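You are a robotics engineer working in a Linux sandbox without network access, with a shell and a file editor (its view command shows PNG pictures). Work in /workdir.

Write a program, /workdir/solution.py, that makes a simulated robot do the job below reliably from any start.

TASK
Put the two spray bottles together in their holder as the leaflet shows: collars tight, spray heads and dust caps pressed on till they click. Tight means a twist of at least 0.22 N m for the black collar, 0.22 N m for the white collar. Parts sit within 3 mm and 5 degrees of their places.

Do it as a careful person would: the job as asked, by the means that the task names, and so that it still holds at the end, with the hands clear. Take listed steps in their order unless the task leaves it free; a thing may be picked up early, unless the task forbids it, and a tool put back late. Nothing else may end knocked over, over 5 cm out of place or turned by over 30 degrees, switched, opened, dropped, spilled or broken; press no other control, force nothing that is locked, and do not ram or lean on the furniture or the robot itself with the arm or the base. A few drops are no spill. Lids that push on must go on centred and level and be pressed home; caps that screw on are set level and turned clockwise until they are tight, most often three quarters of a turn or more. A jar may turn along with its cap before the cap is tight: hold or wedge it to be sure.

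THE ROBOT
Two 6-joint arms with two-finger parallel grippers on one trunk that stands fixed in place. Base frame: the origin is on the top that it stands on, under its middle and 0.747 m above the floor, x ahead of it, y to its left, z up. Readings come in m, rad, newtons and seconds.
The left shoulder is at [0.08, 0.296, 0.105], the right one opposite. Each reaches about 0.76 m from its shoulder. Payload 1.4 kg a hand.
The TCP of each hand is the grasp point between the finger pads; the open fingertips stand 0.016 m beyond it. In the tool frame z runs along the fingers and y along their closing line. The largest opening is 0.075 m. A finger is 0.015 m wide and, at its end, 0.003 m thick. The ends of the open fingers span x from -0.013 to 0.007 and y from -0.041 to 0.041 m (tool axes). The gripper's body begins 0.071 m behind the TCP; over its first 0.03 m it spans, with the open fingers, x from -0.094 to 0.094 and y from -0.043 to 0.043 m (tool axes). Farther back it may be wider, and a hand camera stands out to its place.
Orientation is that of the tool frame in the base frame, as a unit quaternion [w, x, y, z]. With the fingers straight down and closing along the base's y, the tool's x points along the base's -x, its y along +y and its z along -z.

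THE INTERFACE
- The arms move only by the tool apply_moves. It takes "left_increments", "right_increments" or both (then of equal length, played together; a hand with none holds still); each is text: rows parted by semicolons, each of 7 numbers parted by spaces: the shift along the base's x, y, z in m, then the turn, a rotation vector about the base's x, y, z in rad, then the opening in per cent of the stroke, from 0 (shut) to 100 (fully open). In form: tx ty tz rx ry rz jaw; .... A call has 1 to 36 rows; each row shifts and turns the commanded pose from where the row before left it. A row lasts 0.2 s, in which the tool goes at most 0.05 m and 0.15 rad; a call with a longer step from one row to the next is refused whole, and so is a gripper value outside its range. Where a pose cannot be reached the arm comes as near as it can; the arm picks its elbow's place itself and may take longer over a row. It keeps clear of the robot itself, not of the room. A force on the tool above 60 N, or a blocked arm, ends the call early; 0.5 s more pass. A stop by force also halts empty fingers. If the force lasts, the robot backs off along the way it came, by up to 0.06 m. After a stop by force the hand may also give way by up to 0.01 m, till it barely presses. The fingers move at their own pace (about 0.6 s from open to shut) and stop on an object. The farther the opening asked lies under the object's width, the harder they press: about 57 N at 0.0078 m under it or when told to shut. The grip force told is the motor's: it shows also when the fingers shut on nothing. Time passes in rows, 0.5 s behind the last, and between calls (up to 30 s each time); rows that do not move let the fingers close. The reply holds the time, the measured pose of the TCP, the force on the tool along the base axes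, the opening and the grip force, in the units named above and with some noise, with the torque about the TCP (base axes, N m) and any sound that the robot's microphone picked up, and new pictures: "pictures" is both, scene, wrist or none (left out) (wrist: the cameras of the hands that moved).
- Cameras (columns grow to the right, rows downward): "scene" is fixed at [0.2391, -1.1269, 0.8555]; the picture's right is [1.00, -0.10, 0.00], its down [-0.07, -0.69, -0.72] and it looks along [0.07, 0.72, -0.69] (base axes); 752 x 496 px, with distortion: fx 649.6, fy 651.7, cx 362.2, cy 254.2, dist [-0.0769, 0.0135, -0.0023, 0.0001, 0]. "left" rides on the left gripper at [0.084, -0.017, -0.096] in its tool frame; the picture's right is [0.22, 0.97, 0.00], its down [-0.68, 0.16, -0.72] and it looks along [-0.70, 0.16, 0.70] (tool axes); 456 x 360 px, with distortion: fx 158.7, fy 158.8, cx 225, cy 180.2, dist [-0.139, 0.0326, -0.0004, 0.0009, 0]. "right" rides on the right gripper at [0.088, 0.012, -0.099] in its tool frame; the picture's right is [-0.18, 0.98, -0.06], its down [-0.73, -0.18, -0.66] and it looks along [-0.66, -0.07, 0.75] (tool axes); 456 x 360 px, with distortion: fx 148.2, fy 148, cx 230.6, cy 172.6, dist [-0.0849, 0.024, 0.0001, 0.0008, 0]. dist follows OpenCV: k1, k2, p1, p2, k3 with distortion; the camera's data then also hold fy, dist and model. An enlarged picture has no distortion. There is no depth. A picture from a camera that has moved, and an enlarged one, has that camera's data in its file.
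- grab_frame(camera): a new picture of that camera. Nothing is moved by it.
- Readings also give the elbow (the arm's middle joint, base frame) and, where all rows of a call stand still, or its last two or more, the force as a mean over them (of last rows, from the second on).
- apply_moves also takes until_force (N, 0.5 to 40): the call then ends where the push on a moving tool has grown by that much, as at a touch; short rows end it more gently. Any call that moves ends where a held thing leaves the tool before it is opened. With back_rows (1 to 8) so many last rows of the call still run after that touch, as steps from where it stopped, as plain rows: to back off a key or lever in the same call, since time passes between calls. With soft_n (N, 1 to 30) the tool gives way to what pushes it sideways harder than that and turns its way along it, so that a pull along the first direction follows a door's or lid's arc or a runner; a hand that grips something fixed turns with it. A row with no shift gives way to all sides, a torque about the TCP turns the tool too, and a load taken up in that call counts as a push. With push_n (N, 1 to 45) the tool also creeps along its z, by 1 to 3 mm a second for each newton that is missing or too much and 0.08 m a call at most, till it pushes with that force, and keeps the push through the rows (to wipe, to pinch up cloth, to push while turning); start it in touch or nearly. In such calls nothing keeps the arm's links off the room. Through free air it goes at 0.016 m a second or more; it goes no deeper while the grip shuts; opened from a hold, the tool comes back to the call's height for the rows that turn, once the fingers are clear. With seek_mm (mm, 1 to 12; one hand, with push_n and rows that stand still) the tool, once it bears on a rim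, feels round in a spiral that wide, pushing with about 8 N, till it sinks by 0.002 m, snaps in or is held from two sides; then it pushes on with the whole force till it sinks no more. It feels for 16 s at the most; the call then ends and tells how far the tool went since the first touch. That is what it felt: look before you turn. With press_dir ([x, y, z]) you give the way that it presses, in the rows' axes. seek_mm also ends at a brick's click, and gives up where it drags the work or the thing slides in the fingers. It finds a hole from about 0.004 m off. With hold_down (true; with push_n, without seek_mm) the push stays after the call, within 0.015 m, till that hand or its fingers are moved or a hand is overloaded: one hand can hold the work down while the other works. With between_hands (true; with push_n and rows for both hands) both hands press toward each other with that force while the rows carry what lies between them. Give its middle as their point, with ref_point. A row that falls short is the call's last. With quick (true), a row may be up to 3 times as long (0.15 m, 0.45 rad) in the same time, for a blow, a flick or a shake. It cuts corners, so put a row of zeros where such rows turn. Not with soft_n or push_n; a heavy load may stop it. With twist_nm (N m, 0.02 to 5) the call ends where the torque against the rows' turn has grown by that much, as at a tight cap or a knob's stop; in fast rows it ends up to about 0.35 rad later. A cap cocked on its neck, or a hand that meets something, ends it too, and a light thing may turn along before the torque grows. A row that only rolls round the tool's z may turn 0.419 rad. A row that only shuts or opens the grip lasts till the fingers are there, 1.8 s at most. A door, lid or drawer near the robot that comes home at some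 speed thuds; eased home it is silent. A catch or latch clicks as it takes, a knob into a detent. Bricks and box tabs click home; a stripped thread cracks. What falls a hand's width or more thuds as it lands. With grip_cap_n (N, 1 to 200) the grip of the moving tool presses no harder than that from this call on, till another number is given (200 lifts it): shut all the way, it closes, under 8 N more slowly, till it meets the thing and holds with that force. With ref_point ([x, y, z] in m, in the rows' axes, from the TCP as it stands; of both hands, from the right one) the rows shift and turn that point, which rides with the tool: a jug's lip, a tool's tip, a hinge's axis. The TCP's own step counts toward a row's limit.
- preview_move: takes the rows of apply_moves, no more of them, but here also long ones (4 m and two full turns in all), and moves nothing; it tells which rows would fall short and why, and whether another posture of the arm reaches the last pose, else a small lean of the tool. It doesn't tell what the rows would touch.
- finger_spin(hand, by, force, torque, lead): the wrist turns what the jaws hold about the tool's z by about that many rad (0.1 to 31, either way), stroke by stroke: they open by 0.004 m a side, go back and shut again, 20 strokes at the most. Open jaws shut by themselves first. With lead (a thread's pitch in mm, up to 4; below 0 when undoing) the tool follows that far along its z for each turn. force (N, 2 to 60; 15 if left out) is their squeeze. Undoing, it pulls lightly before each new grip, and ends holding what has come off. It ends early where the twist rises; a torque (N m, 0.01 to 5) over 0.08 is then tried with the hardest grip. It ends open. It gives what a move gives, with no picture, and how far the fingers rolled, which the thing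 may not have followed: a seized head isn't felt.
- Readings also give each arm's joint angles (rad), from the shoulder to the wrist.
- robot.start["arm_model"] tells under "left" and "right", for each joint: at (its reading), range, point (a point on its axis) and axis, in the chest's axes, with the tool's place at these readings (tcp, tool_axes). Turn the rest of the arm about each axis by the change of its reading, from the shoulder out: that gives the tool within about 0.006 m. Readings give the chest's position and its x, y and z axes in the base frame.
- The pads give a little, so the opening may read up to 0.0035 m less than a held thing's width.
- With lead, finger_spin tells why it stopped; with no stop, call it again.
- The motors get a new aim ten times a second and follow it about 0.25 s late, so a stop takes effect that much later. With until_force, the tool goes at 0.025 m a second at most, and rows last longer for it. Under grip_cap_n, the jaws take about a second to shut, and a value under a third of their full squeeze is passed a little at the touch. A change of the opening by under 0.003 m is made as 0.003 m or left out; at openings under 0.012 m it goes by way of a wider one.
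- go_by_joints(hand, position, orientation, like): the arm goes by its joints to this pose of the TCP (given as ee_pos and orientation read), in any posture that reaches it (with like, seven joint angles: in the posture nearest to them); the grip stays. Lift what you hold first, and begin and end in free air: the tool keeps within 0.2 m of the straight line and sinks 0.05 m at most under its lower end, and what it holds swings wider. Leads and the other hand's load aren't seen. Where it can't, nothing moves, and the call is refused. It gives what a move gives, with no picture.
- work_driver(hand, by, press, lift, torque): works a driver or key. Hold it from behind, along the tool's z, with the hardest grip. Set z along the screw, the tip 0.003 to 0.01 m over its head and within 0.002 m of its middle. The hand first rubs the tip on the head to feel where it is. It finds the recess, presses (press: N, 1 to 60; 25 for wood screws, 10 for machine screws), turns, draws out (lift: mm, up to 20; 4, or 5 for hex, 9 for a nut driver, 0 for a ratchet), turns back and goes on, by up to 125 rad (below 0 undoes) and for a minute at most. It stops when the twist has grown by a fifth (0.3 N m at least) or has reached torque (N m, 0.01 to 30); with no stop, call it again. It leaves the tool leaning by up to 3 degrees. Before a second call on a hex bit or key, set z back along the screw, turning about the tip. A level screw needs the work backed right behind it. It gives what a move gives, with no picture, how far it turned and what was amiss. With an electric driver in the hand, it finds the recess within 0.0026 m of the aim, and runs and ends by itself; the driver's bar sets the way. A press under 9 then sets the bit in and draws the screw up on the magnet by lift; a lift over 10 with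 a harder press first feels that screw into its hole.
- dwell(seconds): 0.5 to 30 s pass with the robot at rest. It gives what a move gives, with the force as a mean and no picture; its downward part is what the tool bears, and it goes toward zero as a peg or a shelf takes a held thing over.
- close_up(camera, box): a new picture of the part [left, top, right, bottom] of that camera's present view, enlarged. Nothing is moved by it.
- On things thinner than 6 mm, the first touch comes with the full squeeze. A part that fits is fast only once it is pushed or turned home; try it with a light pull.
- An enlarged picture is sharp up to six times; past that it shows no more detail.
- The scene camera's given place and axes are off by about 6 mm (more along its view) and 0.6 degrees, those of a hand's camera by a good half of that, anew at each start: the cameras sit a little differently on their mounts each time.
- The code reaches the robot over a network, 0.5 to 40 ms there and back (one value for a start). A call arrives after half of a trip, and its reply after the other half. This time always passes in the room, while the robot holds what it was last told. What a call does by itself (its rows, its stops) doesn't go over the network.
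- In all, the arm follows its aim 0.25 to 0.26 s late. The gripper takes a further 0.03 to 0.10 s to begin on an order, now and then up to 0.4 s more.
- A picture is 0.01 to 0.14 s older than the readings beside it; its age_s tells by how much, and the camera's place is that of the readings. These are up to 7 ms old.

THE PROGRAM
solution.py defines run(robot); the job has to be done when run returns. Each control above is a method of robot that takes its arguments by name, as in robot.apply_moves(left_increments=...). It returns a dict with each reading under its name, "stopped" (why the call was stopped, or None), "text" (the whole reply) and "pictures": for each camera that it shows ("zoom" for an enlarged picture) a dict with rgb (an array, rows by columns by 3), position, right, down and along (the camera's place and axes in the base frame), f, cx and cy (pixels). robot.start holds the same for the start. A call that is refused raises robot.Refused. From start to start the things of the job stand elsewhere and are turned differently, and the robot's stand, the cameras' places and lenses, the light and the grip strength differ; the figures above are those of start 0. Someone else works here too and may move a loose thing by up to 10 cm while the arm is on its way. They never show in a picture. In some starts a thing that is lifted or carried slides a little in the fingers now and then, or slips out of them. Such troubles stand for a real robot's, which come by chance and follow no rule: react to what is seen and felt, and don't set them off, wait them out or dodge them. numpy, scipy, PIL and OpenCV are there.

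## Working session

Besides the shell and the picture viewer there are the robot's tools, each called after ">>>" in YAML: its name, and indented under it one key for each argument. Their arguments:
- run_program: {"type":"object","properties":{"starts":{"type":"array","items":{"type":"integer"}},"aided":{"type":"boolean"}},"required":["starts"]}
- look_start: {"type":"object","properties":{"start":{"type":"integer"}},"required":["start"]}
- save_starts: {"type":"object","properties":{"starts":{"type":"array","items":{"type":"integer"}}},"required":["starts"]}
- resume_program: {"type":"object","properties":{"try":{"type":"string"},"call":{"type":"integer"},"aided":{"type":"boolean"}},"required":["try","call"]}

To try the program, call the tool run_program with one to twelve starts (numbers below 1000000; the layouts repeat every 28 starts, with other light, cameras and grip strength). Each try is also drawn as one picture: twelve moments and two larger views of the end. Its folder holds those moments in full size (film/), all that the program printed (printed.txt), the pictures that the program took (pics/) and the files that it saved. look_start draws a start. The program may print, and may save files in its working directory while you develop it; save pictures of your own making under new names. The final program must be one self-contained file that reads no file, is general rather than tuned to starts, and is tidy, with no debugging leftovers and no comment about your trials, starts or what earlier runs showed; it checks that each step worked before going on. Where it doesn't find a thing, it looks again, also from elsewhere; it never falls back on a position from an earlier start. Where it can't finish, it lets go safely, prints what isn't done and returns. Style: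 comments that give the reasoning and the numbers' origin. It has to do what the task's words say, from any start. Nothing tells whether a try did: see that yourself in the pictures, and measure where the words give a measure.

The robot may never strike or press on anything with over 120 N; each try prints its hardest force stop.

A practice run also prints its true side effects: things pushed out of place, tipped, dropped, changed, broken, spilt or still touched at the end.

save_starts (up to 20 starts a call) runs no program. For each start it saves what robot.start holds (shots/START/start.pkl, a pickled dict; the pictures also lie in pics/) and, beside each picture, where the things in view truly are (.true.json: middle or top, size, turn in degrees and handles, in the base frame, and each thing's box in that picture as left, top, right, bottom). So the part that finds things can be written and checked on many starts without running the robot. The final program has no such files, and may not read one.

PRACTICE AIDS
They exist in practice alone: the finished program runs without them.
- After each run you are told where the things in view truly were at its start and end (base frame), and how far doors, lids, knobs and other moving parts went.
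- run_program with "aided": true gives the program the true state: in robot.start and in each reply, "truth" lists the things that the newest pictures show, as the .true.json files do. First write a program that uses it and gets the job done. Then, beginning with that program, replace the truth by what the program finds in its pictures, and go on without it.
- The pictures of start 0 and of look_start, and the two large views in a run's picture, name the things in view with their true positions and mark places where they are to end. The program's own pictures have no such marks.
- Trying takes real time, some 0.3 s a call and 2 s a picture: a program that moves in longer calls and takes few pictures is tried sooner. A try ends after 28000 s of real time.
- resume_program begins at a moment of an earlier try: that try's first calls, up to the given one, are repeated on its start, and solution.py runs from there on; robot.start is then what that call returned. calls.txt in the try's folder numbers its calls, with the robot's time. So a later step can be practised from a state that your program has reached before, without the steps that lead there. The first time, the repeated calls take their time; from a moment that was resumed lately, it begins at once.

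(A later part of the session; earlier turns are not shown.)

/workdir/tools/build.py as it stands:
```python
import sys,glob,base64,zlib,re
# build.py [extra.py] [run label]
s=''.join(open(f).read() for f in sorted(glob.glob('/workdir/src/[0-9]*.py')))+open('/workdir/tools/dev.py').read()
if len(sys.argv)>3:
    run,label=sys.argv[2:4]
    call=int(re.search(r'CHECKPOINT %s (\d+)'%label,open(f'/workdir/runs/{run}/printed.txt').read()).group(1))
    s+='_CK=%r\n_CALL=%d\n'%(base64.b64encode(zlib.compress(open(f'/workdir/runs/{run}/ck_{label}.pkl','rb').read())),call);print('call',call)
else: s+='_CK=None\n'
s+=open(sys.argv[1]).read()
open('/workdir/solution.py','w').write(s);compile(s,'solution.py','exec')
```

```bash
cd /workdir && cat src/84_grasping.py src/60_hand.py
```

```text
# ---------------------------------------------------------------------------------------------
# Choosing grasps. The parts are round, so the tool may stand at any bearing about their axis, but
# its tilt to that axis stays as it was picked. Where no one grasp suits both a part's resting
# place and its seat, the part is set down in between, and the other arm may take it on from there.
# ---------------------------------------------------------------------------------------------

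# height: where on its axis a part is held. floor: how low on it the fingertips may come. width: its
# thickness there. squeeze: N. lift: how far above its seat it is clear of what it goes into or over.
Hold = namedtuple("Hold", "height floor width squeeze lift")
HOLDS = {"bottle": Hold(0.048, 0.030, 0.0436, 35, 0.026), "pump": Hold(0.0098, 0.0028, 0.0118, 20, 0.089),
         "collar": Hold(0.0072, 0.0, 0.0276, 25, 0.032), "head": Hold(0.0083, 0.0, 0.0144, 20, 0.013),
         "cap": Hold(0.019, 0.005, 0.0249, 20, 0.033)}
Grasp = namedtuple("Grasp", "tool width cost")    # tool: its pose in the part's frame
Pick = namedtuple("Pick", "arm grasp turned opening goal")
FINGERTIP = 0.016    # beyond the TCP
PADS = upright([0, 0, 0.009])    # where they touch a part, in the tool frame
BEARINGS = np.arange(0, 360, 10) * DEG
SPINS = upright([0, 0, 0], BEARINGS)
HOP_COST = 1.0       # for each pick
FAR_ARM_COST = 3.0   # for the arm that stands farther from the holder
TURN_COSTS = (8, 5, 2, 0.7, 0.4, 0.2, 0)    # by the steps of bearing through which a collar can be screwed on at first


def grasps_of(part, scale):
    """All grasps of a part, as one Grasp of arrays. Deep ones from straight above, across the axis, cost least."""
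    hold, shape, found = HOLDS[part.kind], part.shape, []
    for past, cost in ((0.008, 0), (0.0055, 0.15), (0.0035, 0.6)):    # how far the fingertips reach past the axis
        for tilt in np.arange(-175, 181, 5) * DEG:
            R, height = about(1, -tilt) @ FINGERS_DOWN, hold.height + 0.0022 * math.cos(tilt)
            if height - past * math.cos(tilt) - 0.0065 * abs(math.sin(tilt)) > hold.floor:    # the tips are 13 mm wide
                found.append((pose(R, UP * height - R[:, 2] * (FINGERTIP - past)), hold.width, cost + 0.5 * abs(tilt)))
        if is_small(part):
            for R in about(0, [math.pi / 2, -math.pi / 2]) @ FINGERS_DOWN:    # end to end, only to shift it
                found.append((pose(R, shape.middle - R[:, 2] * (FINGERTIP - past)), shape.top / scale, cost + 1.5))
    return Grasp(*(np.array(column) for column in zip(*found)))


def lies(place):
    return bool(abs(place[2, 2]) < 0.7)


def drawn_back(arm, T, distance):
    """Tool poses moved away from the work, half along the fingers and half upward.

    The tool also tips outward as need be: far out the arm has no length to spare, and near its foot the wrist no bend.
    """
    outward = (T[..., :3, 3] - arm.links.foot) * [1, 1, 0]
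    away, cramped = shifted(T, distance * unit(UP - T[..., :3, 2])), norm(outward) > 0.3
    for _ in range(6):
        tip = np.cross(unit(outward), UP) * 1.5 * distance * cramped[..., None]
        away = pose(rot(tip) @ away[..., :3, :3], away[..., :3, 3])
        cramped = arm.slack(arm.calibration.joints(away)) < 0.05
    return away


class Grasping(Search):
    held = None     # the part in the worker's hand
    grip = None     # its pose in the tool frame
    width = None    # its thickness between the pads
    staging = None  # whether it is only to be set down elsewhere
    landing = None  # the tool's pose when that part met its seat, for as long as it may have caught there

    def standoff(self, part):
        """From how far the fingers come at a part, so that they start clear of it."""
        height = (inverse(self.grip) @ PADS)[2, 3] if part is self.held else HOLDS[part.kind].height
        return part.shape.top - height + 0.022

    def awkwardness(self, arm, part, tools, opening, lift, care, standoff=None):
        """A cost for each tool pose and the way to and from it; infinite where the arm cannot do that.

        lift: how far the tool must be able to go straight up. care: 1 for the full margins.
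        """
        # The fingers come from above, and a part on the table leaves no room for one finger much below the other.
        cost = np.where((np.abs(tools[:, 2, 1]) < 0.55) & (tools[:, 2, 2] < 0.05), 8 * tools[:, 2, 1] ** 2, np.inf)
        ignore = [part] + [self.worker] * (arm is not self.worker)    # the worker would make room first
        stations = [lambda T: T, lambda T: drawn_back(arm, T, standoff or self.standoff(part)), lambda T: shifted(T, UP * lift)]
        for station in stations[:3 if lift else 2]:
            left = np.flatnonzero(np.isfinite(cost))
            if not len(left):
                break
            q = arm.calibration.joints(station(tools[left]))
            slack = arm.slack(q)
            cost[left] += np.where(slack > 0.04 * care, np.maximum(0.25 - slack, 0), np.inf)
            left, q = left[slack > 0.04 * care], q[slack > 0.04 * care]
            gaps = arm.ball_gaps(q, opening, ignore=ignore)
            gaps[:, FINGERTIPS] += 0.0025    # they have to come close to what the part rests on
            strain = 0.04 * np.abs(q[:, 5]) + 0.15 * (q[:, 4] - math.pi / 2) ** 2 + 12 * norm(np.maximum(0.015 - gaps, 0))
            strain += 0.4 * np.exp(-(cdist(q, arm.mishaps) / 0.5) ** 2).sum(1)    # so that the next try is another one
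            cost[left] += np.where(gaps.min(-1) > 0.004 * care, strain, np.inf)
        left = np.flatnonzero(np.isfinite(cost))
        for share in (0.4, 0.55, 0.7):    # of the camera's line of sight, which should be clear as well
            cost[left] += 25 * np.maximum(0.015 - self.room.gaps(carry(tools[left], share * arm.calibration.mount[:3, 3]), [arm, *ignore]), 0)
        return cost

    def options(self, arm, part, grasps, place, play=0.011, lift=0.0, fasten=False, care=1.0, spins=SPINS):
        """For each grasp of a part at that place: the least cost, and the place as turned about its axis for it.

        play: by how much the jaws are wider than the part. fasten: whether it is to be screwed or pushed on there.
        """
        turned = place @ spins
        tools, cost = turned @ grasps.tool[:, None], np.zeros((len(grasps.tool), len(spins)))
        for width in np.unique(grasps.width):
            rows = grasps.width == width
            cost[rows] = self.awkwardness(arm, part, tools[rows].reshape(-1, 4, 4), width + play, lift, care).reshape(-1, len(spins))
        if fasten and part.kind == "head" and np.isfinite(cost).any():
            cost[np.isfinite(cost)] += arm.weakness(tools[np.isfinite(cost)], PADS[:3, 3]) / 15
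        if fasten and part.kind == "collar":
            ahead = [np.roll(cost, step, 1) for step in range(len(TURN_COSTS))]
            cost = np.min([np.mean(ahead[:steps + 1], 0) + extra for steps, extra in enumerate(TURN_COSTS)], 0)
        return cost.min(1), turned[cost.argmin(1)]

    def ways_to_pick(self, arm, part, grasps):
        """For each grasp: its cost, the part's pose once the jaws have shut, and their play before."""
        centre, lift = carry(part.pose, UP * HOLDS[part.kind].height), HOLDS[part.kind].lift * self.sunk(part)
        # Where room is short the jaws open less, or meet a small lying part askew: it swivels as they close.
        skews = np.array([0, 0] + [-10, 10, -20, 20] * (lies(part.pose) and is_small(part))) * DEG
        plays = np.append(0.012, 0.006 + 0.02 * np.abs(skews[1:]))
        places = upright(centre, skews) @ shifted(part.pose, -centre)
        costs, turned = (np.array(c) for c in zip(*[self.options(arm, part, grasps, place, play, lift)
                                                    for place, play in zip(places, plays)]))
        costs[1:] += 0.5 + 4 * np.abs(skews[1:, None])
        best = costs.argmin(0)
        return costs.min(0), turned[best, np.arange(len(best))], plays[best]

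    def sunk(self, part):
        """Whether a part stands in or over something, so that it has to come off straight up."""
        return not lies(part.pose) and part.pose[2, 2] > 0 and part.pose[2, 3] > 0.005

    def free_places(self, part, count, lean):
        """Poses in which the part could be let go, leaning by up to that much, from which it drops onto a face."""
        # Between things that stand on the table there is table.
        corners = np.array(self.on_table + [self.holder.middle] + [arm.links.foot for arm in self.room.arms] * 2) * [1, 1, 0]
        spots = self.random.dirichlet(np.full(len(corners), 0.15), 600) @ corners
        gaps = self.room.gaps(spots + UP * 0.005, [part, *self.room.arms])
        spots = spots[np.argsort(-np.minimum(gaps, 0.07), kind="stable")[:count]]
        faces = ALL_FACES[part.kind][:2] + ["side"]
        return [self.random.choice(resting_poses(part.shape, spot, faces[n % len(faces)], self.random.uniform(-0.7, 1) * lean))
                for n, spot in enumerate(spots)]

    def plan(self, part, seat, fasten=True):
        """The next pick on a part's way to its seat. Its goal is a place to set it down, or None for the seat.

        Returns None if the fingers cannot get round the part where it is.
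        """
        grasps, arms, places = grasps_of(part, self.scale), self.arms_by_distance(self.holder.middle), []
        picks = [self.ways_to_pick(arm, part, grasps) for arm in arms]
        if not np.isfinite([pick[0] for pick in picks]).any():
            return None
        # By place (where it is, its seat, then free places), arm and grasp.
        costs = [[pick[0] for pick in picks],
                 np.array([self.options(arm, part, grasps, seat, lift=HOLDS[part.kind].lift, fasten=fasten)[0] for arm in arms])]
        if part.kind == "head":    # only from 5 degrees back to 25 forward does the camera aim it well
            tilts = np.arctan2(grasps.tool[:, 0, 2], -grasps.tool[:, 2, 2])
            costs[1] += np.clip(np.abs(tilts / DEG - 10) - 15, 0, 25) / 5
        extra = HOP_COST + grasps.cost + [[0], [FAR_ARM_COST]]
        for more, lean, good_enough in ((0, 0, 4), (18, 0, 7), (24, 0, np.inf), (48, 0.4, np.inf)):
            for place in self.free_places(part, more, lean):    # as a last resort it is let go askew and 8 mm up
                places.append(shifted(place, UP * 0.02 * lean))
                costs.append([self.options(arm, part, grasps, places[-1], care=1.2, spins=SPINS[::3])[0] for arm in arms])
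            table = np.array(costs)
            hops = np.array([(row + table + extra).min((1, 2)) for row in table])
            onward = np.where(np.arange(len(hops)) == 1, 0, np.inf)
            for _ in range(3):
                onward = np.minimum(onward, (hops + onward).min(1))
            goal = (hops[0] + onward).argmin()
            if (hops[0] + onward)[goal] < good_enough:
                who, how = np.unravel_index((table[0] + table[goal] + extra).argmin(), extra.shape)
                grasp = Grasp(*(column[how] for column in grasps))
                trace("plan " + part.name, arms[who].side, "goal", goal, "tilt %.0f" % (math.atan2(grasp.tool[0, 2], -grasp.tool[2, 2]) / DEG), "w", grasp.width,
                      "costs", np.array([table[0, who, how], table[goal, who, how], grasp.cost, onward[goal]]), "play", picks[who][2][how])
                return Pick(arms[who], grasp, inverse(part.pose) @ picks[who][1][how], grasp.width + picks[who][2][how],
                            None if goal == 1 else places[goal - 2])
        raise Trouble(f"no grasp takes the {part.name} to its place")


# ---------------------------------------------------------------------------------------------
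# The working hand: moves given in the table frame, and its camera.
# ---------------------------------------------------------------------------------------------

STROKE = 0.075
ROW_SECONDS = 0.2
MOST_ROWS = 36
STIFFNESS = np.array([80, 80, 80, 10, 10, 10])     # N m per rad, from the force read when a joint is off its aim
MOST_GIVE = 0.36                                   # rad; with a joint much farther off its aim the arm counts as blocked
HARDEST_PRESS = 54                                 # N; a fifth is lost in the joints, and push fits take up to 38
STICTION = np.array([3, 3, 3, 7, 7, 3]) / 1000     # rad; how far short of its aim each joint stops
MOST_BIAS = np.array([0.003] * 3 + [0.02] * 3)     # friction explains no more; beyond it something is in the way


class Trouble(Exception):
    """A step did not go as it should."""


def close_up(robot, camera, whole, points):
    """An enlarged picture round points in the camera's frame, or None if they are out of view."""
    pixels = whole.project(points[points[:, 2] > 0.01])
    if not whole.holds(pixels).any():
        return None
    low, high = np.maximum(pixels.min(0), 0), np.minimum(pixels.max(0), whole.size - 1)
    half = whole.size / 2 * min(max(((high - low) / whole.size).max(), 1 / 6), 0.98)    # sharp up to six times
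    middle = np.clip((low + high) / 2, half, whole.size - half)
    box = [int(round(v)) for v in (*(middle - half), *(middle + half))]
    return Picture(robot.close_up(camera=camera, box=box)["pictures"]["zoom"])


class Hand:
    def __init__(self, robot, side):
        self.robot, self.side = robot, side
        model = robot.start["arm_model"][side]
        self.links = Links(model)
        self.q, self.lag = self.links.from_readings(model["at"]), 0.0
        self.aim = self.links.tool(self.q)    # the commanded pose, in the readings' terms
        self.whole = Picture(robot.start["pictures"][side])
        self.calibration = Calibration(self.links, inverse(self.aim) @ self.whole.told)
        self.bias, self.clicked = np.zeros(6), False
        self.note(robot.start)
        self.asked_opening = min(self.opening, STROKE)

    def note(self, reply):
        w, x, y, z = reply[self.side + "_orientation"]
        self.read = pose(Rotation.from_quat([x, y, z, w]).as_matrix(), reply[self.side + "_ee_pos"])
        self.angles = [float(angle) for angle in reply[self.side + "_joint angles"]]
        coarse, fine = self.links.from_readings(self.angles), self.links.joints(self.read)
        self.turn_to(fine if np.abs(fine - coarse).max() < 0.03 else coarse)
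        self.opening = reply[self.side + "_width"]
        self.force = np.array(reply.get(self.side + "_mean force", reply[self.side + "_wrist_force"]))
        self.torque = np.array(reply[self.side + "_torque"]) @ self.read[:3, :3]    # in the tool's axes
        self.clicked |= bool(re.search(r"heard.*(snap|click)", reply.get("text", "")))
        return reply

    def turn_to(self, q):
        play = max(self.calibration.value["play"][0], 1e-4)
        self.lag, self.q = float(np.clip(self.lag - (q[0] - self.q[0]) / play, -1, 1)), q

    @property
    def tool(self):
        return self.calibration.tool(self.q, self.lag)

    @property
    def joints(self):
        return self.q + self.calibration.error(self.q, self.lag)

    def rows(self, steps):
        jaw = 100 * self.asked_opening / STROKE
        return {self.side + "_increments": "; ".join(" ".join(f"{v:.6f}" for v in (*step, jaw)) for step in steps)}

    def play(self, steps, **options):
        """Run rows of steps, in as many calls as it takes; ends at the first call that is stopped."""
        for first in range(0, len(steps), MOST_ROWS):
            part = steps[first:first + MOST_ROWS]
            reply = self.note(self.robot.apply_moves(**self.rows(part), **options))
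            for step in part:
                self.aim = nudged(self.aim, step)
            if reply["stopped"] or "out of reach" in reply["text"]:
                self.renew_aim()
                return {**reply, "stopped": reply["stopped"] or "a row fell short"}
        return reply

    def renew_aim(self):
        """Rows only shift the robot's aim, and a stop leaves that unknown. So name it outright: where the tool is."""
        self.aim, quaternion = self.read, np.roll(Rotation.from_matrix(self.read[:3, :3]).as_quat(), 1)
        trace("renew")
        with suppress(self.robot.Refused):
            self.note(self.robot.go_by_joints(hand=self.side, position=self.aim[:3, 3].tolist(),
                                              orientation=quaternion.tolist(), like=self.angles))

    def steps_through(self, true_joints):
        aims = np.concatenate([[self.aim], self.links.tool(self.calibration.reading(true_joints))])
        steps = []
        for step in between(aims[:-1], aims[1:]):
            pieces = math.ceil(max(norm(step[:3]) / 0.048, norm(step[3:]) / 0.145, 1e-6))
            steps += [step / pieces] * pieces
        return steps

    def follow(self, true_joints):
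        if not np.isfinite(true_joints).all():
            raise Trouble("a pose is out of reach")
        reply = self.play(self.steps_through(true_joints) + [np.zeros(6)])
        if reply["stopped"]:
            raise Trouble(f"the arm was stopped on its way ({reply['stopped']})")

    def joints_for(self, T):
        q = self.calibration.joints(T)
        if not self.links.slack(self.calibration.reading(q)) > -0.01:
            raise Trouble("a pose is out of reach")
        return q

    def step_to(self, T):
        """The step from the present aim to the one that brings the tool to T."""
        return between(self.aim, self.links.tool(self.calibration.reading(self.joints_for(T))))

    def glide(self, step, speed=0.08, **options):
        count = math.ceil(max(norm(step[:3]) / (speed * ROW_SECONDS), norm(step[3:]) / 0.1, 1))
        return self.play([step / count] * count + [np.zeros(6)], **options)

    def line(self, T, speed=0.08, **options):
        return self.glide(self.step_to(T), speed, **options)

    def pursue(self, T, speed=0.05, upward=0.7):
        """Go to T and learn by how much friction and load keep the tool off its aim; returns that miss.

        upward: the share of the miss in height that is learnt; none, where something may be in the way.
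        """
        reply = self.line(nudged(T, self.bias), speed)
        if reply["stopped"]:
            raise Trouble(f"the arm was stopped ({reply['stopped']})")
        miss = between(self.tool, T)
        self.bias = np.clip(self.bias + miss * [0.7, 0.7, upward, 0.4, 0.4, 0.4], -MOST_BIAS, MOST_BIAS)
        return miss

    def settle(self, T, within=0.5 * MM, speed=0.05):
        self.bias = np.zeros(6)
        for _ in range(6):
            if norm(self.pursue(T, speed)[:3]) < within:
                break

    def descend(self, T, height):
        """Take the tool straight down from that height to T. Returns how far above T it was held up."""
        self.settle(shifted(T, UP * height))
        past, trail = [], max(np.abs(self.leverage(self.q, np.zeros(3))[:, 2]) @ STICTION, 0.002)    # behind the aim
        while height > -0.004 - trail:
            height -= np.clip(height / 5, 0.0015, 0.01)
            miss = self.pursue(shifted(T, UP * height), upward=0)
            left = height - miss[2]
            past.append((height, left))
            trace("lower", height * 1e3, miss * 1e3, self.force)
            # The force reading is too coarse for parts this light; being held up shows in the way made.
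            earlier = [was for asked, was in past if asked - height > 2 * trail]
            if left < 0.0006 or earlier and earlier[-1] - left < 0.001:
                break
        return left

    def relax(self):
        """Take the aim back to where the tool is, so that it does not spring when it lets go."""
        self.glide(between(self.aim, self.read))

    def leverage(self, q, point):
        """For true joint angles: how a point fixed to the tool moves with each joint, a row per joint."""
        tools = self.links.tool(q[..., None, :] + np.vstack([np.zeros(6), 1e-5 * np.eye(6)]))
        places = carry(tools, point)
        return (places[..., 1:, :] - places[..., :1, :]) / 1e-5

    def bearing_down(self, T, force, point, lean=0.0):
        """The joint angles to aim for, so that the tool at T pushes down through that point of its own.

        Aiming the tool itself lower would not do: the soft wrist would turn that into a sideways shove.
        lean: how far outward the push is to point (rad).
        """
        q = self.calibration.joints(T)
        push = force * (lean * heading(q[..., :1]) - UP)
        return q + (self.leverage(q, point) * push).sum(-1) / STIFFNESS

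    def press(self, point, lean):
        """Push down from where the tool is, 3 N harder each time, until something clicks. False if the tool slides off."""
        T, rest, borne = self.tool, self.joints_for(self.tool), False
        give = self.bearing_down(T, 1, point, lean) - rest
        with suppress(Trouble):    # a stop takes the push off by itself
            for force in np.arange(6, min(HARDEST_PRESS, MOST_GIVE / np.abs(give).max()) + 1, 3):
                self.follow((rest + force * give)[None])
                trace("press", force, between(T, self.tool) * 1e3, self.force)
                borne = norm(carry(self.tool, point) - carry(T, point)) < 0.018    # 10 mm are the arm's own give
                if self.clicked or not borne:
                    break
            self.follow(rest + np.outer([0.75, 0.5, 0.25, 0.1], force * give))
        self.follow(rest[None])
        return borne

    def grip(self, opening, **options):
        self.asked_opening = float(np.clip(opening, 0, STROKE))
        return self.play([np.zeros(6)] * 2, **options)
```

```bash
cd /workdir && head -60 src/10_geometry.py; grep -n "def edges" -A14 src/30_shapes.py; cat exp/full.py; cat tools/sum.py
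```

```text
import math
import re
from collections import Counter, namedtuple
from contextlib import suppress

import numpy as np
import cv2
from scipy import ndimage
from scipy.optimize import least_squares
from scipy.spatial import ConvexHull
from scipy.spatial.distance import cdist
from scipy.spatial.transform import Rotation

MM = 0.001
DEG = math.pi / 180
UP = np.array([0.0, 0.0, 1.0])


# ---------------------------------------------------------------------------------------------
# Geometry. A pose is a 4 x 4 matrix; most helpers also take stacks of them.
# ---------------------------------------------------------------------------------------------

def norm(v):
    return np.linalg.norm(v, axis=-1)


def unit(v):
    v = np.asarray(v, float)
    return v / np.maximum(norm(v), 1e-12)[..., None]


def rot(vector):
    return Rotation.from_rotvec(vector).as_matrix()


def rotvec(matrix):
    return Rotation.from_matrix(matrix).as_rotvec()


def about(axis, angle):
    """Rotation matrices about the x (0), y (1) or z (2) axis."""
    angle = np.asarray(angle, float)
    R = np.zeros(angle.shape + (3, 3))
    i, j = (axis + 1) % 3, (axis + 2) % 3
    R[..., axis, axis] = 1
    R[..., i, i] = R[..., j, j] = np.cos(angle)
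    R[..., j, i] = np.sin(angle)
    R[..., i, j] = -R[..., j, i]
    return R


def pose(R, p):
    R, p = np.asarray(R, float), np.asarray(p, float)
    T = np.zeros(np.broadcast_shapes(R.shape[:-2], p.shape[:-1]) + (4, 4))
    T[..., :3, :3], T[..., :3, 3], T[..., 3, 3] = R, p, 1
    return T


def inverse(T):
    R = np.swapaxes(T[..., :3, :3], -1, -2)
117:    def edges(self, eye):
118-        found = []
119-        faces = np.diff(self.profile, axis=0)[:, ::-1] * [1, -1]    # outward normals as (radial, z)
120-        for (r, z), ring, pair in zip(self.profile[1:], self.rings[1:], zip(faces, faces[1:])):
121-            points, tangents = circle(UP * z, r, self.spacing)
122-            # A soft bend of the profile shows only where one side of it faces the eye and one does not.
123-            towards = np.column_stack([points[:, :2] @ eye[:2] / r - r, np.full(len(points), eye[2] - z)])
124-            shows = ring | ((towards @ pair[0]) * (towards @ pair[1]) < 0)
125-            found.append((points[shows], tangents[shows]))
126-        bearing, away = math.atan2(eye[1], eye[0]), max(math.hypot(eye[0], eye[1]), 1e-9)
127-        for (r0, z0), (r1, z1) in zip(self.profile, self.profile[1:]):
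128-            if z1 - z0 < 0.5 * MM:
129-                continue
130-            # The outline of a cone: the two straight lines on it whose normal is square to the ray.
131-            cosine = (r0 + (eye[2] - z0) * (r1 - r0) / (z1 - z0)) / away
--
165:    def edges(self, eye):
166-        found = list(self.sharp)
167-        for points, tangents, outward, rounding in self.rounded:
168-            # A rounded edge shows only where the ray grazes it.
169-            normals = unit(np.cross(tangents, eye - points))
170-            normals *= np.sign(normals @ outward)[:, None]
171-            grazed = (normals * outward > -1e-9).all(1)
172-            found.append(((points + rounding * normals)[grazed], tangents[grazed]))
173-        points, tangents = (np.vstack(column) for column in zip(*found))
174-        seen = ~hidden(points, eye, self.cores)
175-        return points[seen], tangents[seen]
176-
177-
178-class Fingers:
179-    """The two wedge-shaped fingers in the tool frame, at a given opening."""
--
194:    def edges(self, eye):
195-        """Only the outline: the faces are all the same dark grey."""
196-        points, tangents = (np.vstack(c) for c in zip(*[stretch(a, b, MM) for a, b in self.lines]))
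197-        beyond = eye + 3 * (points - eye)
198-        aside = 0.3 * MM * unit(np.cross(tangents, points - eye))
199-        seen = hidden(beyond + aside, eye, self.hulls) != hidden(beyond - aside, eye, self.hulls)
200-        return points[seen], tangents[seen]
201-
202-
203-BOTTLE_BODY = [(0, 0, 0), (19.1, 0, 1), (21.8, 2.9, 1), (21.8, 58, 0), (21.45, 61, 0), (20.8, 64, 0), (20, 66.6, 0),
204-               (18.4, 69, 0), (16.5, 71.1, 0), (14.4, 73, 0), (10.05, 76.3, 1)]
205-BOTTLE_DRUMS = [(21.9, 0, 68), (17.5, 68, 75), (10.1, 75, 90)]
206-
207-
208-def make_shapes(scale):
--
260:    def edges(self, eye):
261-        rim = self.corners[[0, 3, 5, 2, 0]]
262-        return [np.vstack(c) for c in zip(*[stretch(a, b, 0.008) for a, b in zip(rim, rim[1:])])]
263-
264-
265-class Thing:
266-    """Something on the table. pose is None while it is in a hand or while its place is not known."""
267-
268-    def __init__(self, name, shape, place=None):
269-        self.name, self.kind, self.shape, self.pose = name, name.split()[-1], shape, place
270-        self.last_seen, self.vanished = None, False    # vanished: its place was in plain view, and empty
271-
272-    @property
273-    def middle(self):
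274-        return carry(self.pose, self.shape.middle)
run=guarded(run)
import sys,re,glob
# sum.py RUN... : one token per step, troubles in full
for pat in sys.argv[1:]:
  for d in sorted(glob.glob('/workdir/runs/%s*'%pat)) if '_' not in pat else ['/workdir/runs/'+pat]:
    o=[];last='';prev=0
    for l in open(d+'/printed.txt'):
        l=re.sub(' +',' ',l.rstrip());w=l.split()
        if not w or l[0]==" ": continue
        if w[0]=='CHECKPOINT': o.append(' '+w[1].replace('bottle','B').replace('pump','P').replace('collar','C').replace('head','H').replace('cap','K'))
        elif w[0][0]!='#':
            m=re.search(r'turned with ([\d.]+)',l)
            o.append('[T%s]'%m.group(1) if m else ' <%s>'%re.sub(r'^\w+ \w+: |; the commanded.*|stopped in row \d+ |the ','',l)[:90])
        elif w[1]=='LEFT': o.append('.')
        elif w[1]=='scan': o.append('s')
        elif w[1]=='margin': o.append('m')
        elif w[1]=='caught': o.append('c' if w[2]=='True' else 'n')
        elif w[1]=='draw': o.append('D')
        elif w[1]=='plan': o.append('(%s%s%s)'%(w[4][0],w[8],'' if w[6]=='1' else '>'))
        elif w[1]=='>>' and 'heard' in l: last=re.search(r'heard: (\w+)',l).group(1);o.append('!'+last[:2])
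        elif w[1]=='press' and last=='snap': o.append(w[2]);last=''
    print(d.split('/')[-1],''.join(o),'\n')
```

```bash
cd /workdir && cp -r src src_046 && python tools/build.py exp/full.py; df -h /workdir | tail -1
```

```text
/dev/vda        252G   19G   64G  23% /
```

>>> run_program:
  starts: [366,367,378,380,383,371,379,384]
  aided: true

```text
start 366: the program ran to its end; ended at 1383 s after 1053 calls; force stops 0; side effects: none; picture: runs/046_start366/film.png
truly, at the start (base frame, m): amber glass bottle middle [0.191, -0.049, 0.04], turned -170.0 degrees; black spray pump middle [0.436, -0.347, 0.055], turned -150.0 degrees; blue glass bottle middle [0.287, -0.106, 0.04], turned 71.0 degrees; white spray pump middle [0.412, -0.295, 0.055], turned 140.0 degrees; black collar middle [0.364, -0.354, 0.006], turned 54.0 degrees; black spray head middle [0.087, -0.144, 0.003], turned -121.0 degrees; grey dust cap middle [0.279, -0.336, 0.008], turned -130.0 degrees; white collar middle [0.36, -0.163, 0.006], turned -153.0 degrees; white spray head middle [0.312, -0.429, 0.003], turned 158.0 degrees; clear dust cap middle [0.226, -0.357, 0.008], turned -32.0 degrees; pump rack middle [0.424, -0.321, 0.039], turned -65.0 degrees; leaflet middle [0.517, -0.102, 0.126], turned -47.0 degrees
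truly, at the end (base frame, m): amber glass bottle middle [0.207, -0.215, 0.048], turned 161.0 degrees; blue glass bottle middle [0.25, -0.262, 0.048], turned 53.0 degrees; white spray pump middle [0.25, -0.262, 0.064], turned -20.0 degrees; black collar middle [0.207, -0.215, 0.093], turned -163.0 degrees; grey dust cap middle [0.207, -0.215, 0.114], turned -163.0 degrees; white collar middle [0.25, -0.262, 0.093], turned -170.0 degrees; white spray head middle [0.25, -0.262, 0.117], turned -161.0 degrees; clear dust cap middle [0.25, -0.262, 0.114], turned 172.0 degrees; pump rack middle [0.423, -0.322, 0.039], turned -65.0 degrees; leaflet middle [0.517, -0.102, 0.126], turned -47.0 degrees

start 367: the program ran to its end; ended at 1364 s after 1052 calls; force stops 0; side effects: none; picture: runs/046_start367/film.png
truly, at the start (base frame, m): amber glass bottle middle [0.329, 0.358, 0.039], turned 59.0 degrees; black spray pump middle [0.124, 0.14, 0.054], turned 94.0 degrees; blue glass bottle middle [0.556, 0.395, 0.039], turned 95.0 degrees; white spray pump middle [0.158, 0.186, 0.054], turned -53.0 degrees; black collar middle [0.375, 0.465, 0.004], turned -169.0 degrees; black spray head middle [0.006, 0.166, 0.002], turned -7.0 degrees; grey dust cap middle [0.269, 0.08, 0.007], turned -35.0 degrees; white collar middle [0.236, 0.38, 0.004], turned -67.0 degrees; white spray head middle [0.276, 0.455, 0.002], turned 153.0 degrees; clear dust cap middle [0.059, 0.072, 0.007], turned 34.0 degrees; leaflet middle [0.526, 0.056, 0.128], turned -139.0 degrees; pump rack middle [0.141, 0.163, 0.038], turned -126.0 degrees
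truly, at the end (base frame, m): amber glass bottle middle [0.284, 0.295, 0.047], turned -177.0 degrees; blue glass bottle middle [0.239, 0.25, 0.047], turned -131.0 degrees; white spray pump middle [0.24, 0.25, 0.063], turned -46.0 degrees; black collar middle [0.284, 0.295, 0.092], turned 164.0 degrees; black spray head middle [0.285, 0.296, 0.117], turned -169.0 degrees; grey dust cap middle [0.284, 0.295, 0.113], turned 133.0 degrees; white collar middle [0.239, 0.25, 0.092], turned -108.0 degrees; white spray head middle [0.24, 0.25, 0.117], turned 93.0 degrees; clear dust cap middle [0.239, 0.25, 0.113], turned 166.0 degrees; pump rack middle [0.141, 0.163, 0.038], turned -126.0 degrees; leaflet middle [0.526, 0.056, 0.128], turned -139.0 degrees

start 378: the program ran to its end; ended at 1157 s after 943 calls; force stops 0; side effects: none; picture: runs/046_start378/film.png
truly, at the start (base frame, m): amber glass bottle middle [0.252, -0.258, 0.044], turned 10.0 degrees; black spray pump middle [0.68, -0.301, 0.059], turned 151.0 degrees; blue glass bottle middle [0.353, -0.318, 0.044], turned -103.0 degrees; white spray pump middle [0.624, -0.282, 0.059], turned -8.0 degrees; black collar middle [0.565, -0.174, 0.008], turned -147.0 degrees; black spray head middle [0.677, -0.14, 0.005], turned -71.0 degrees; grey dust cap middle [0.457, -0.159, 0.01], turned -60.0 degrees; white spray head middle [0.618, -0.365, 0.005], turned 92.0 degrees; clear dust cap middle [0.444, -0.367, 0.01], turned 38.0 degrees; leaflet middle [0.411, 0.119, 0.134], turned -10.0 degrees; pump rack middle [0.652, -0.292, 0.043], turned -19.0 degrees
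truly, at the end (base frame, m): amber glass bottle middle [0.383, -0.215, 0.052], turned -86.0 degrees; blue glass bottle middle [0.447, -0.232, 0.052], turned 143.0 degrees; white spray pump middle [0.447, -0.233, 0.069], turned -165.0 degrees; black collar middle [0.383, -0.215, 0.098], turned 161.0 degrees; grey dust cap middle [0.383, -0.215, 0.12], turned -99.0 degrees; white collar middle [0.447, -0.232, 0.098], turned 114.0 degrees; white spray head middle [0.447, -0.233, 0.124], turned 112.0 degrees; clear dust cap middle [0.447, -0.232, 0.12], turned -140.0 degrees; pump rack middle [0.652, -0.292, 0.043], turned -19.0 degrees; leaflet middle [0.411, 0.119, 0.134], turned -10.0 degrees

start 380: the program ran to its end; ended at 1343 s after 1082 calls; force stops 0; side effects: none; picture: runs/046_start380/film.png
truly, at the start (base frame, m): amber glass bottle middle [0.348, -0.19, 0.038], turned -136.0 degrees; black spray pump middle [0.431, -0.286, 0.053], turned 117.0 degrees; blue glass bottle middle [0.171, -0.187, 0.038], turned -16.0 degrees; white spray pump middle [0.474, -0.322, 0.053], turned -52.0 degrees; black collar middle [0.073, -0.166, 0.004], turned -131.0 degrees; black spray head middle [0.33, -0.386, 0.001], turned -133.0 degrees; grey dust cap middle [0.494, -0.568, 0.006], turned -22.0 degrees; white collar middle [0.283, -0.213, 0.004], turned -60.0 degrees; white spray head middle [0.44, -0.209, 0.001], turned 64.0 degrees; pump rack middle [0.452, -0.304, 0.037], turned -40.0 degrees; leaflet middle [0.455, -0.06, 0.122], turned -40.0 degrees
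truly, at the end (base frame, m): amber glass bottle middle [0.244, -0.273, 0.046], turned -12.0 degrees; blue glass bottle middle [0.29, -0.314, 0.046], turned 73.0 degrees; white spray pump middle [0.29, -0.314, 0.062], turned 95.0 degrees; black collar middle [0.244, -0.273, 0.09], turned -153.0 degrees; grey dust cap middle [0.244, -0.273, 0.111], turned 145.0 degrees; white collar middle [0.29, -0.314, 0.09], turned -85.0 degrees; white spray head middle [0.29, -0.314, 0.114], turned 15.0 degrees; clear dust cap middle [0.291, -0.314, 0.111], turned -166.0 degrees; pump rack middle [0.452, -0.305, 0.037], turned -40.0 degrees; leaflet middle [0.455, -0.06, 0.122], turned -40.0 degrees

start 383: the program ran to its end; ended at 1385 s after 1116 calls; force stops 0; side effects: none; picture: runs/046_start383/film.png
truly, at the start (base frame, m): amber glass bottle middle [0.313, -0.251, 0.041], turned 149.0 degrees; black spray pump middle [0.405, -0.395, 0.056], turned 62.0 degrees; blue glass bottle middle [0.071, -0.143, 0.041], turned -124.0 degrees; white spray pump middle [0.458, -0.418, 0.056], turned -49.0 degrees; black collar middle [0.397, -0.217, 0.006], turned -106.0 degrees; black spray head middle [0.254, -0.464, 0.003], turned 118.0 degrees; grey dust cap middle [0.157, -0.415, 0.009], turned 100.0 degrees; white collar middle [0.337, -0.629, 0.006], turned 11.0 degrees; white spray head middle [0.288, -0.098, 0.003], turned 56.0 degrees; clear dust cap middle [0.158, -0.308, 0.009], turned -2.0 degrees; pump rack middle [0.431, -0.407, 0.04], turned -24.0 degrees; leaflet middle [0.489, -0.122, 0.132], turned -58.0 degrees
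truly, at the end (base frame, m): amber glass bottle middle [0.218, -0.249, 0.049], turned -167.0 degrees; blue glass bottle middle [0.251, -0.305, 0.049], turned -165.0 degrees; white spray pump middle [0.252, -0.305, 0.066], turned -179.0 degrees; black collar middle [0.218, -0.249, 0.095], turned -112.0 degrees; grey dust cap middle [0.218, -0.249, 0.116], turned 153.0 degrees; white collar middle [0.251, -0.305, 0.095], turned 69.0 degrees; white spray head middle [0.252, -0.305, 0.12], turned 10.0 degrees; clear dust cap middle [0.251, -0.305, 0.116], turned 117.0 degrees; pump rack middle [0.431, -0.407, 0.04], turned -24.0 degrees; leaflet middle [0.489, -0.122, 0.132], turned -58.0 degrees

start 371: the program ran to its end; ended at 1274 s after 969 calls; force stops 0; side effects: none; picture: runs/046_start371/film.png
truly, at the start (base frame, m): amber glass bottle middle [0.554, 0.338, 0.039], turned 110.0 degrees; black spray pump middle [0.109, 0.116, 0.055], turned 8.0 degrees; blue glass bottle middle [0.376, 0.452, 0.039], turned -56.0 degrees; white spray pump middle [0.153, 0.156, 0.055], turned 135.0 degrees; black collar middle [0.307, 0.166, 0.003], turned 174.0 degrees; black spray head middle [0.046, 0.149, 0.0], turned 107.0 degrees; grey dust cap middle [0.199, 0.429, 0.006], turned -146.0 degrees; white collar middle [0.446, 0.246, 0.003], turned 87.0 degrees; white spray head middle [0.17, 0.242, 0.0], turned 122.0 degrees; clear dust cap middle [0.211, 0.074, 0.006], turned 70.0 degrees
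truly, at the end (base frame, m): amber glass bottle middle [0.31, 0.31, 0.047], turned 109.0 degrees; black spray pump middle [0.31, 0.31, 0.065], turned -135.0 degrees; blue glass bottle middle [0.253, 0.272, 0.047], turned -60.0 degrees; white spray pump middle [0.254, 0.272, 0.065], turned -20.0 degrees; black collar middle [0.31, 0.31, 0.094], turned -157.0 degrees; black spray head middle [0.31, 0.31, 0.12], turned -63.0 degrees; grey dust cap middle [0.31, 0.31, 0.116], turned -155.0 degrees; white collar middle [0.253, 0.272, 0.094], turned 88.0 degrees; white spray head middle [0.254, 0.272, 0.12], turned -148.0 degrees; clear dust cap middle [0.253, 0.272, 0.116], turned 123.0 degrees; pump rack middle [0.131, 0.136, 0.038], turned -137.0 degrees; leaflet middle [0.534, 0.118, 0.117], turned -147.0 degrees

start 379: the program ran to its end; ended at 1198 s after 958 calls; force stops 0; side effects: none; picture: runs/046_start379/film.png
truly, at the start (base frame, m): amber glass bottle middle [0.272, -0.115, 0.038], turned -51.0 degrees; black spray pump middle [0.396, -0.473, 0.054], turned -89.0 degrees; blue glass bottle middle [0.156, -0.239, 0.038], turned -53.0 degrees; white spray pump middle [0.395, -0.413, 0.054], turned -163.0 degrees; black collar middle [0.171, -0.497, 0.002], turned -68.0 degrees; black spray head middle [0.377, -0.296, -0.001], turned 147.0 degrees; grey dust cap middle [0.321, -0.283, 0.005], turned 57.0 degrees; white collar middle [0.069, -0.152, 0.002], turned -103.0 degrees; white spray head middle [0.362, -0.577, -0.001], turned -169.0 degrees; clear dust cap middle [0.39, -0.702, 0.005], turned 134.0 degrees; pump rack middle [0.396, -0.443, 0.037], turned -89.0 degrees
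truly, at the end (base frame, m): amber glass bottle middle [0.222, -0.304, 0.046], turned -118.0 degrees; blue glass bottle middle [0.262, -0.358, 0.046], turned -75.0 degrees; white spray pump middle [0.261, -0.358, 0.064], turned -17.0 degrees; black collar middle [0.222, -0.304, 0.093], turned -11.0 degrees; grey dust cap middle [0.222, -0.304, 0.115], turned 161.0 degrees; white collar middle [0.262, -0.358, 0.093], turned -171.0 degrees; white spray head middle [0.261, -0.358, 0.119], turned -145.0 degrees; clear dust cap middle [0.262, -0.358, 0.115], turned -168.0 degrees; pump rack middle [0.395, -0.442, 0.037], turned -89.0 degrees; leaflet middle [0.56, -0.2, 0.119], turned -58.0 degrees

start 384: the program ran to its end; ended at 1394 s after 1179 calls; force stops 0; side effects: none; picture: runs/046_start384/film.png
truly, at the start (base frame, m): amber glass bottle middle [0.361, -0.181, 0.034], turned -134.0 degrees; black spray pump middle [0.511, -0.486, 0.048], turned 176.0 degrees; blue glass bottle middle [0.242, -0.411, 0.034], turned 42.0 degrees; white spray pump middle [0.464, -0.456, 0.048], turned -93.0 degrees; black collar middle [0.283, -0.479, 0.0], turned 145.0 degrees; black spray head middle [0.148, -0.287, -0.003], turned -145.0 degrees; grey dust cap middle [0.342, -0.558, 0.003], turned -38.0 degrees; white collar middle [0.582, -0.459, 0.0], turned -128.0 degrees; white spray head middle [0.477, -0.394, -0.003], turned 68.0 degrees; clear dust cap middle [0.224, -0.475, 0.003], turned -155.0 degrees; pump rack middle [0.487, -0.471, 0.033], turned -33.0 degrees
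truly, at the end (base frame, m): amber glass bottle middle [0.305, -0.307, 0.041], turned -89.0 degrees; blue glass bottle middle [0.356, -0.346, 0.041], turned -61.0 degrees; white spray pump middle [0.356, -0.346, 0.058], turned -150.0 degrees; black collar middle [0.305, -0.307, 0.085], turned -172.0 degrees; grey dust cap middle [0.305, -0.307, 0.106], turned 150.0 degrees; white collar middle [0.356, -0.346, 0.085], turned 23.0 degrees; white spray head middle [0.356, -0.346, 0.109], turned 19.0 degrees; clear dust cap middle [0.356, -0.346, 0.106], turned 179.0 degrees; pump rack middle [0.487, -0.471, 0.033], turned -33.0 degrees; leaflet middle [0.602, -0.154, 0.121], turned -53.0 degrees
```

```bash
cd /workdir; python tools/sum.py 046 | sed -E 's/s{8,}/s8+/g'; grep -l "MOVED\|CRASH" runs/046_*/printed.txt; grep -h "suppressed" runs/046_*/printed.txt | cut -c1-200 | head
```

```text
046_start366 ssss B0_127(r0). B1_167(r0). P0_204(r20). P1_262(r25). C0_322(r-10).c[T0.38] B0_457. C1_481(r10).c <left hand has no room to turn blue bottle> B1_579. C1_604(r10)c <there is no clear way for left arm> B1_624. C1_647(r10)c[T0.37] B1_735. H0_762(r10)!sn. H1_804(r10).6!sn12 K0_854(r75>) <fingers have not got grey cap> K0_878(r-80>)(r55).!sn27 K1_981(r55) <blue bottle is not seen where it should be> K1_1002.!sn21 <Both spray bottles are together.> <real 2050 cpu 308 MB 354> 

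046_start367 sssss B0_143(l5). B1_181(l25). P0_220(l25). P1_277(l25). C0_339(l10).c[T0.46] B0_501. C1_528(l10).c[T0.40] B1_716. H0_742(l10) <black head is not where it was> H0_750s(l5).!sn21 H1_801(l10).!sn15 K0_847(l80)......!sn21 K1_988(l65).!sn15 <Both spray bottles are together.> <real 1940 cpu 236 MB 354> 

046_start371 sss B0_102(l20). B1_144(l0). P0_178(l20). P1_235(l25). C0_292(l5).....c[T0.38] B0_486. C1_509(l10).c[T0.40] B1_657. H0_684(l0).!sn45 H1_730(l-35>)(l10).!sn33 K0_808(l-95>)(l55)..!sn9 K1_913(l-60).!sn6 <Both spray bottles are together.> <real 1696 cpu 226 MB 355> 

046_start378 sss B0_107(r5). B1_146(r5). P0_177(r55). P1_237(r45). C0_299(r20) <black collar is not where it was> C0_309s(r10)....c[T0.37] B0_480. C1_506(r15).c[T0.40] B1_646. H0_671(r45>)(r10).!sn21 H1_751(r25).!sn21 K0_796(r-75)..!sn15 K1_872(r85).!sn9 <Both spray bottles are together.> <real 1553 cpu 190 MB 354> 

046_start379 sss B0_129(r5). B1_170(r5). P0_203(r25). P1_262(r25). C0_321(r15).c[T0.36] B0_455. C1_481(r0).....c[T0.34] B1_671. H0_694(r10).!sn45 H1_748(r10).!sn39 K0_795(r55).!sn15 K1_854(r-45)...!sn24 <Both spray bottles are together.> <real 1713 cpu 199 MB 411> 

046_start380 ssssss B0_161(r0). B1_198(r0). P0_238(r20). P1_302(r20). C0_367(r5).c[T0.34] B0_538.. C1_580(r5)...c[T0.34] B1_783. H0_809(r10).!sn42 H1_857(r15).!sn39 K0_912(r110>)(r60).!sn18 K1_1011(r65).!sn21 <Both spray bottles are together.> <real 1929 cpu 233 MB 354> 

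046_start383 sss B0_118(r5). B1_161(r5). P0_203(r25). P1_259(r25). C0_323(r20)..c[T0.38] B0_483. C1_509(r15).c[T0.35] B1_665. H0_690(r15)!sn. H1_729(r10).6c(r15)c <white head has not clicked> H1_834(r25)!sn36 K0_861(r-65>)(r55).!sn33 K1_968(r0>) <fingers have not got clear cap> K1_992(r0>)(r55).!sn42 <Both spray bottles are together.> <real 1944 cpu 228 MB 354> 

046_start384 s8+ B0_325(r0). B1_366(r0). P0_404(r35). P1_469(r20). C0_532(r0).c[T0.40] B0_676. C1_702(r-10).c[T0.35] B1_867. H0_895(r-20>)(r5).!sn15 H1_973(r5).!sn15 K0_1018(r75)...!sn18 K1_1118(r55).!sn21 <Both spray bottles are together.> <real 1927 cpu 313 MB 354> 
```

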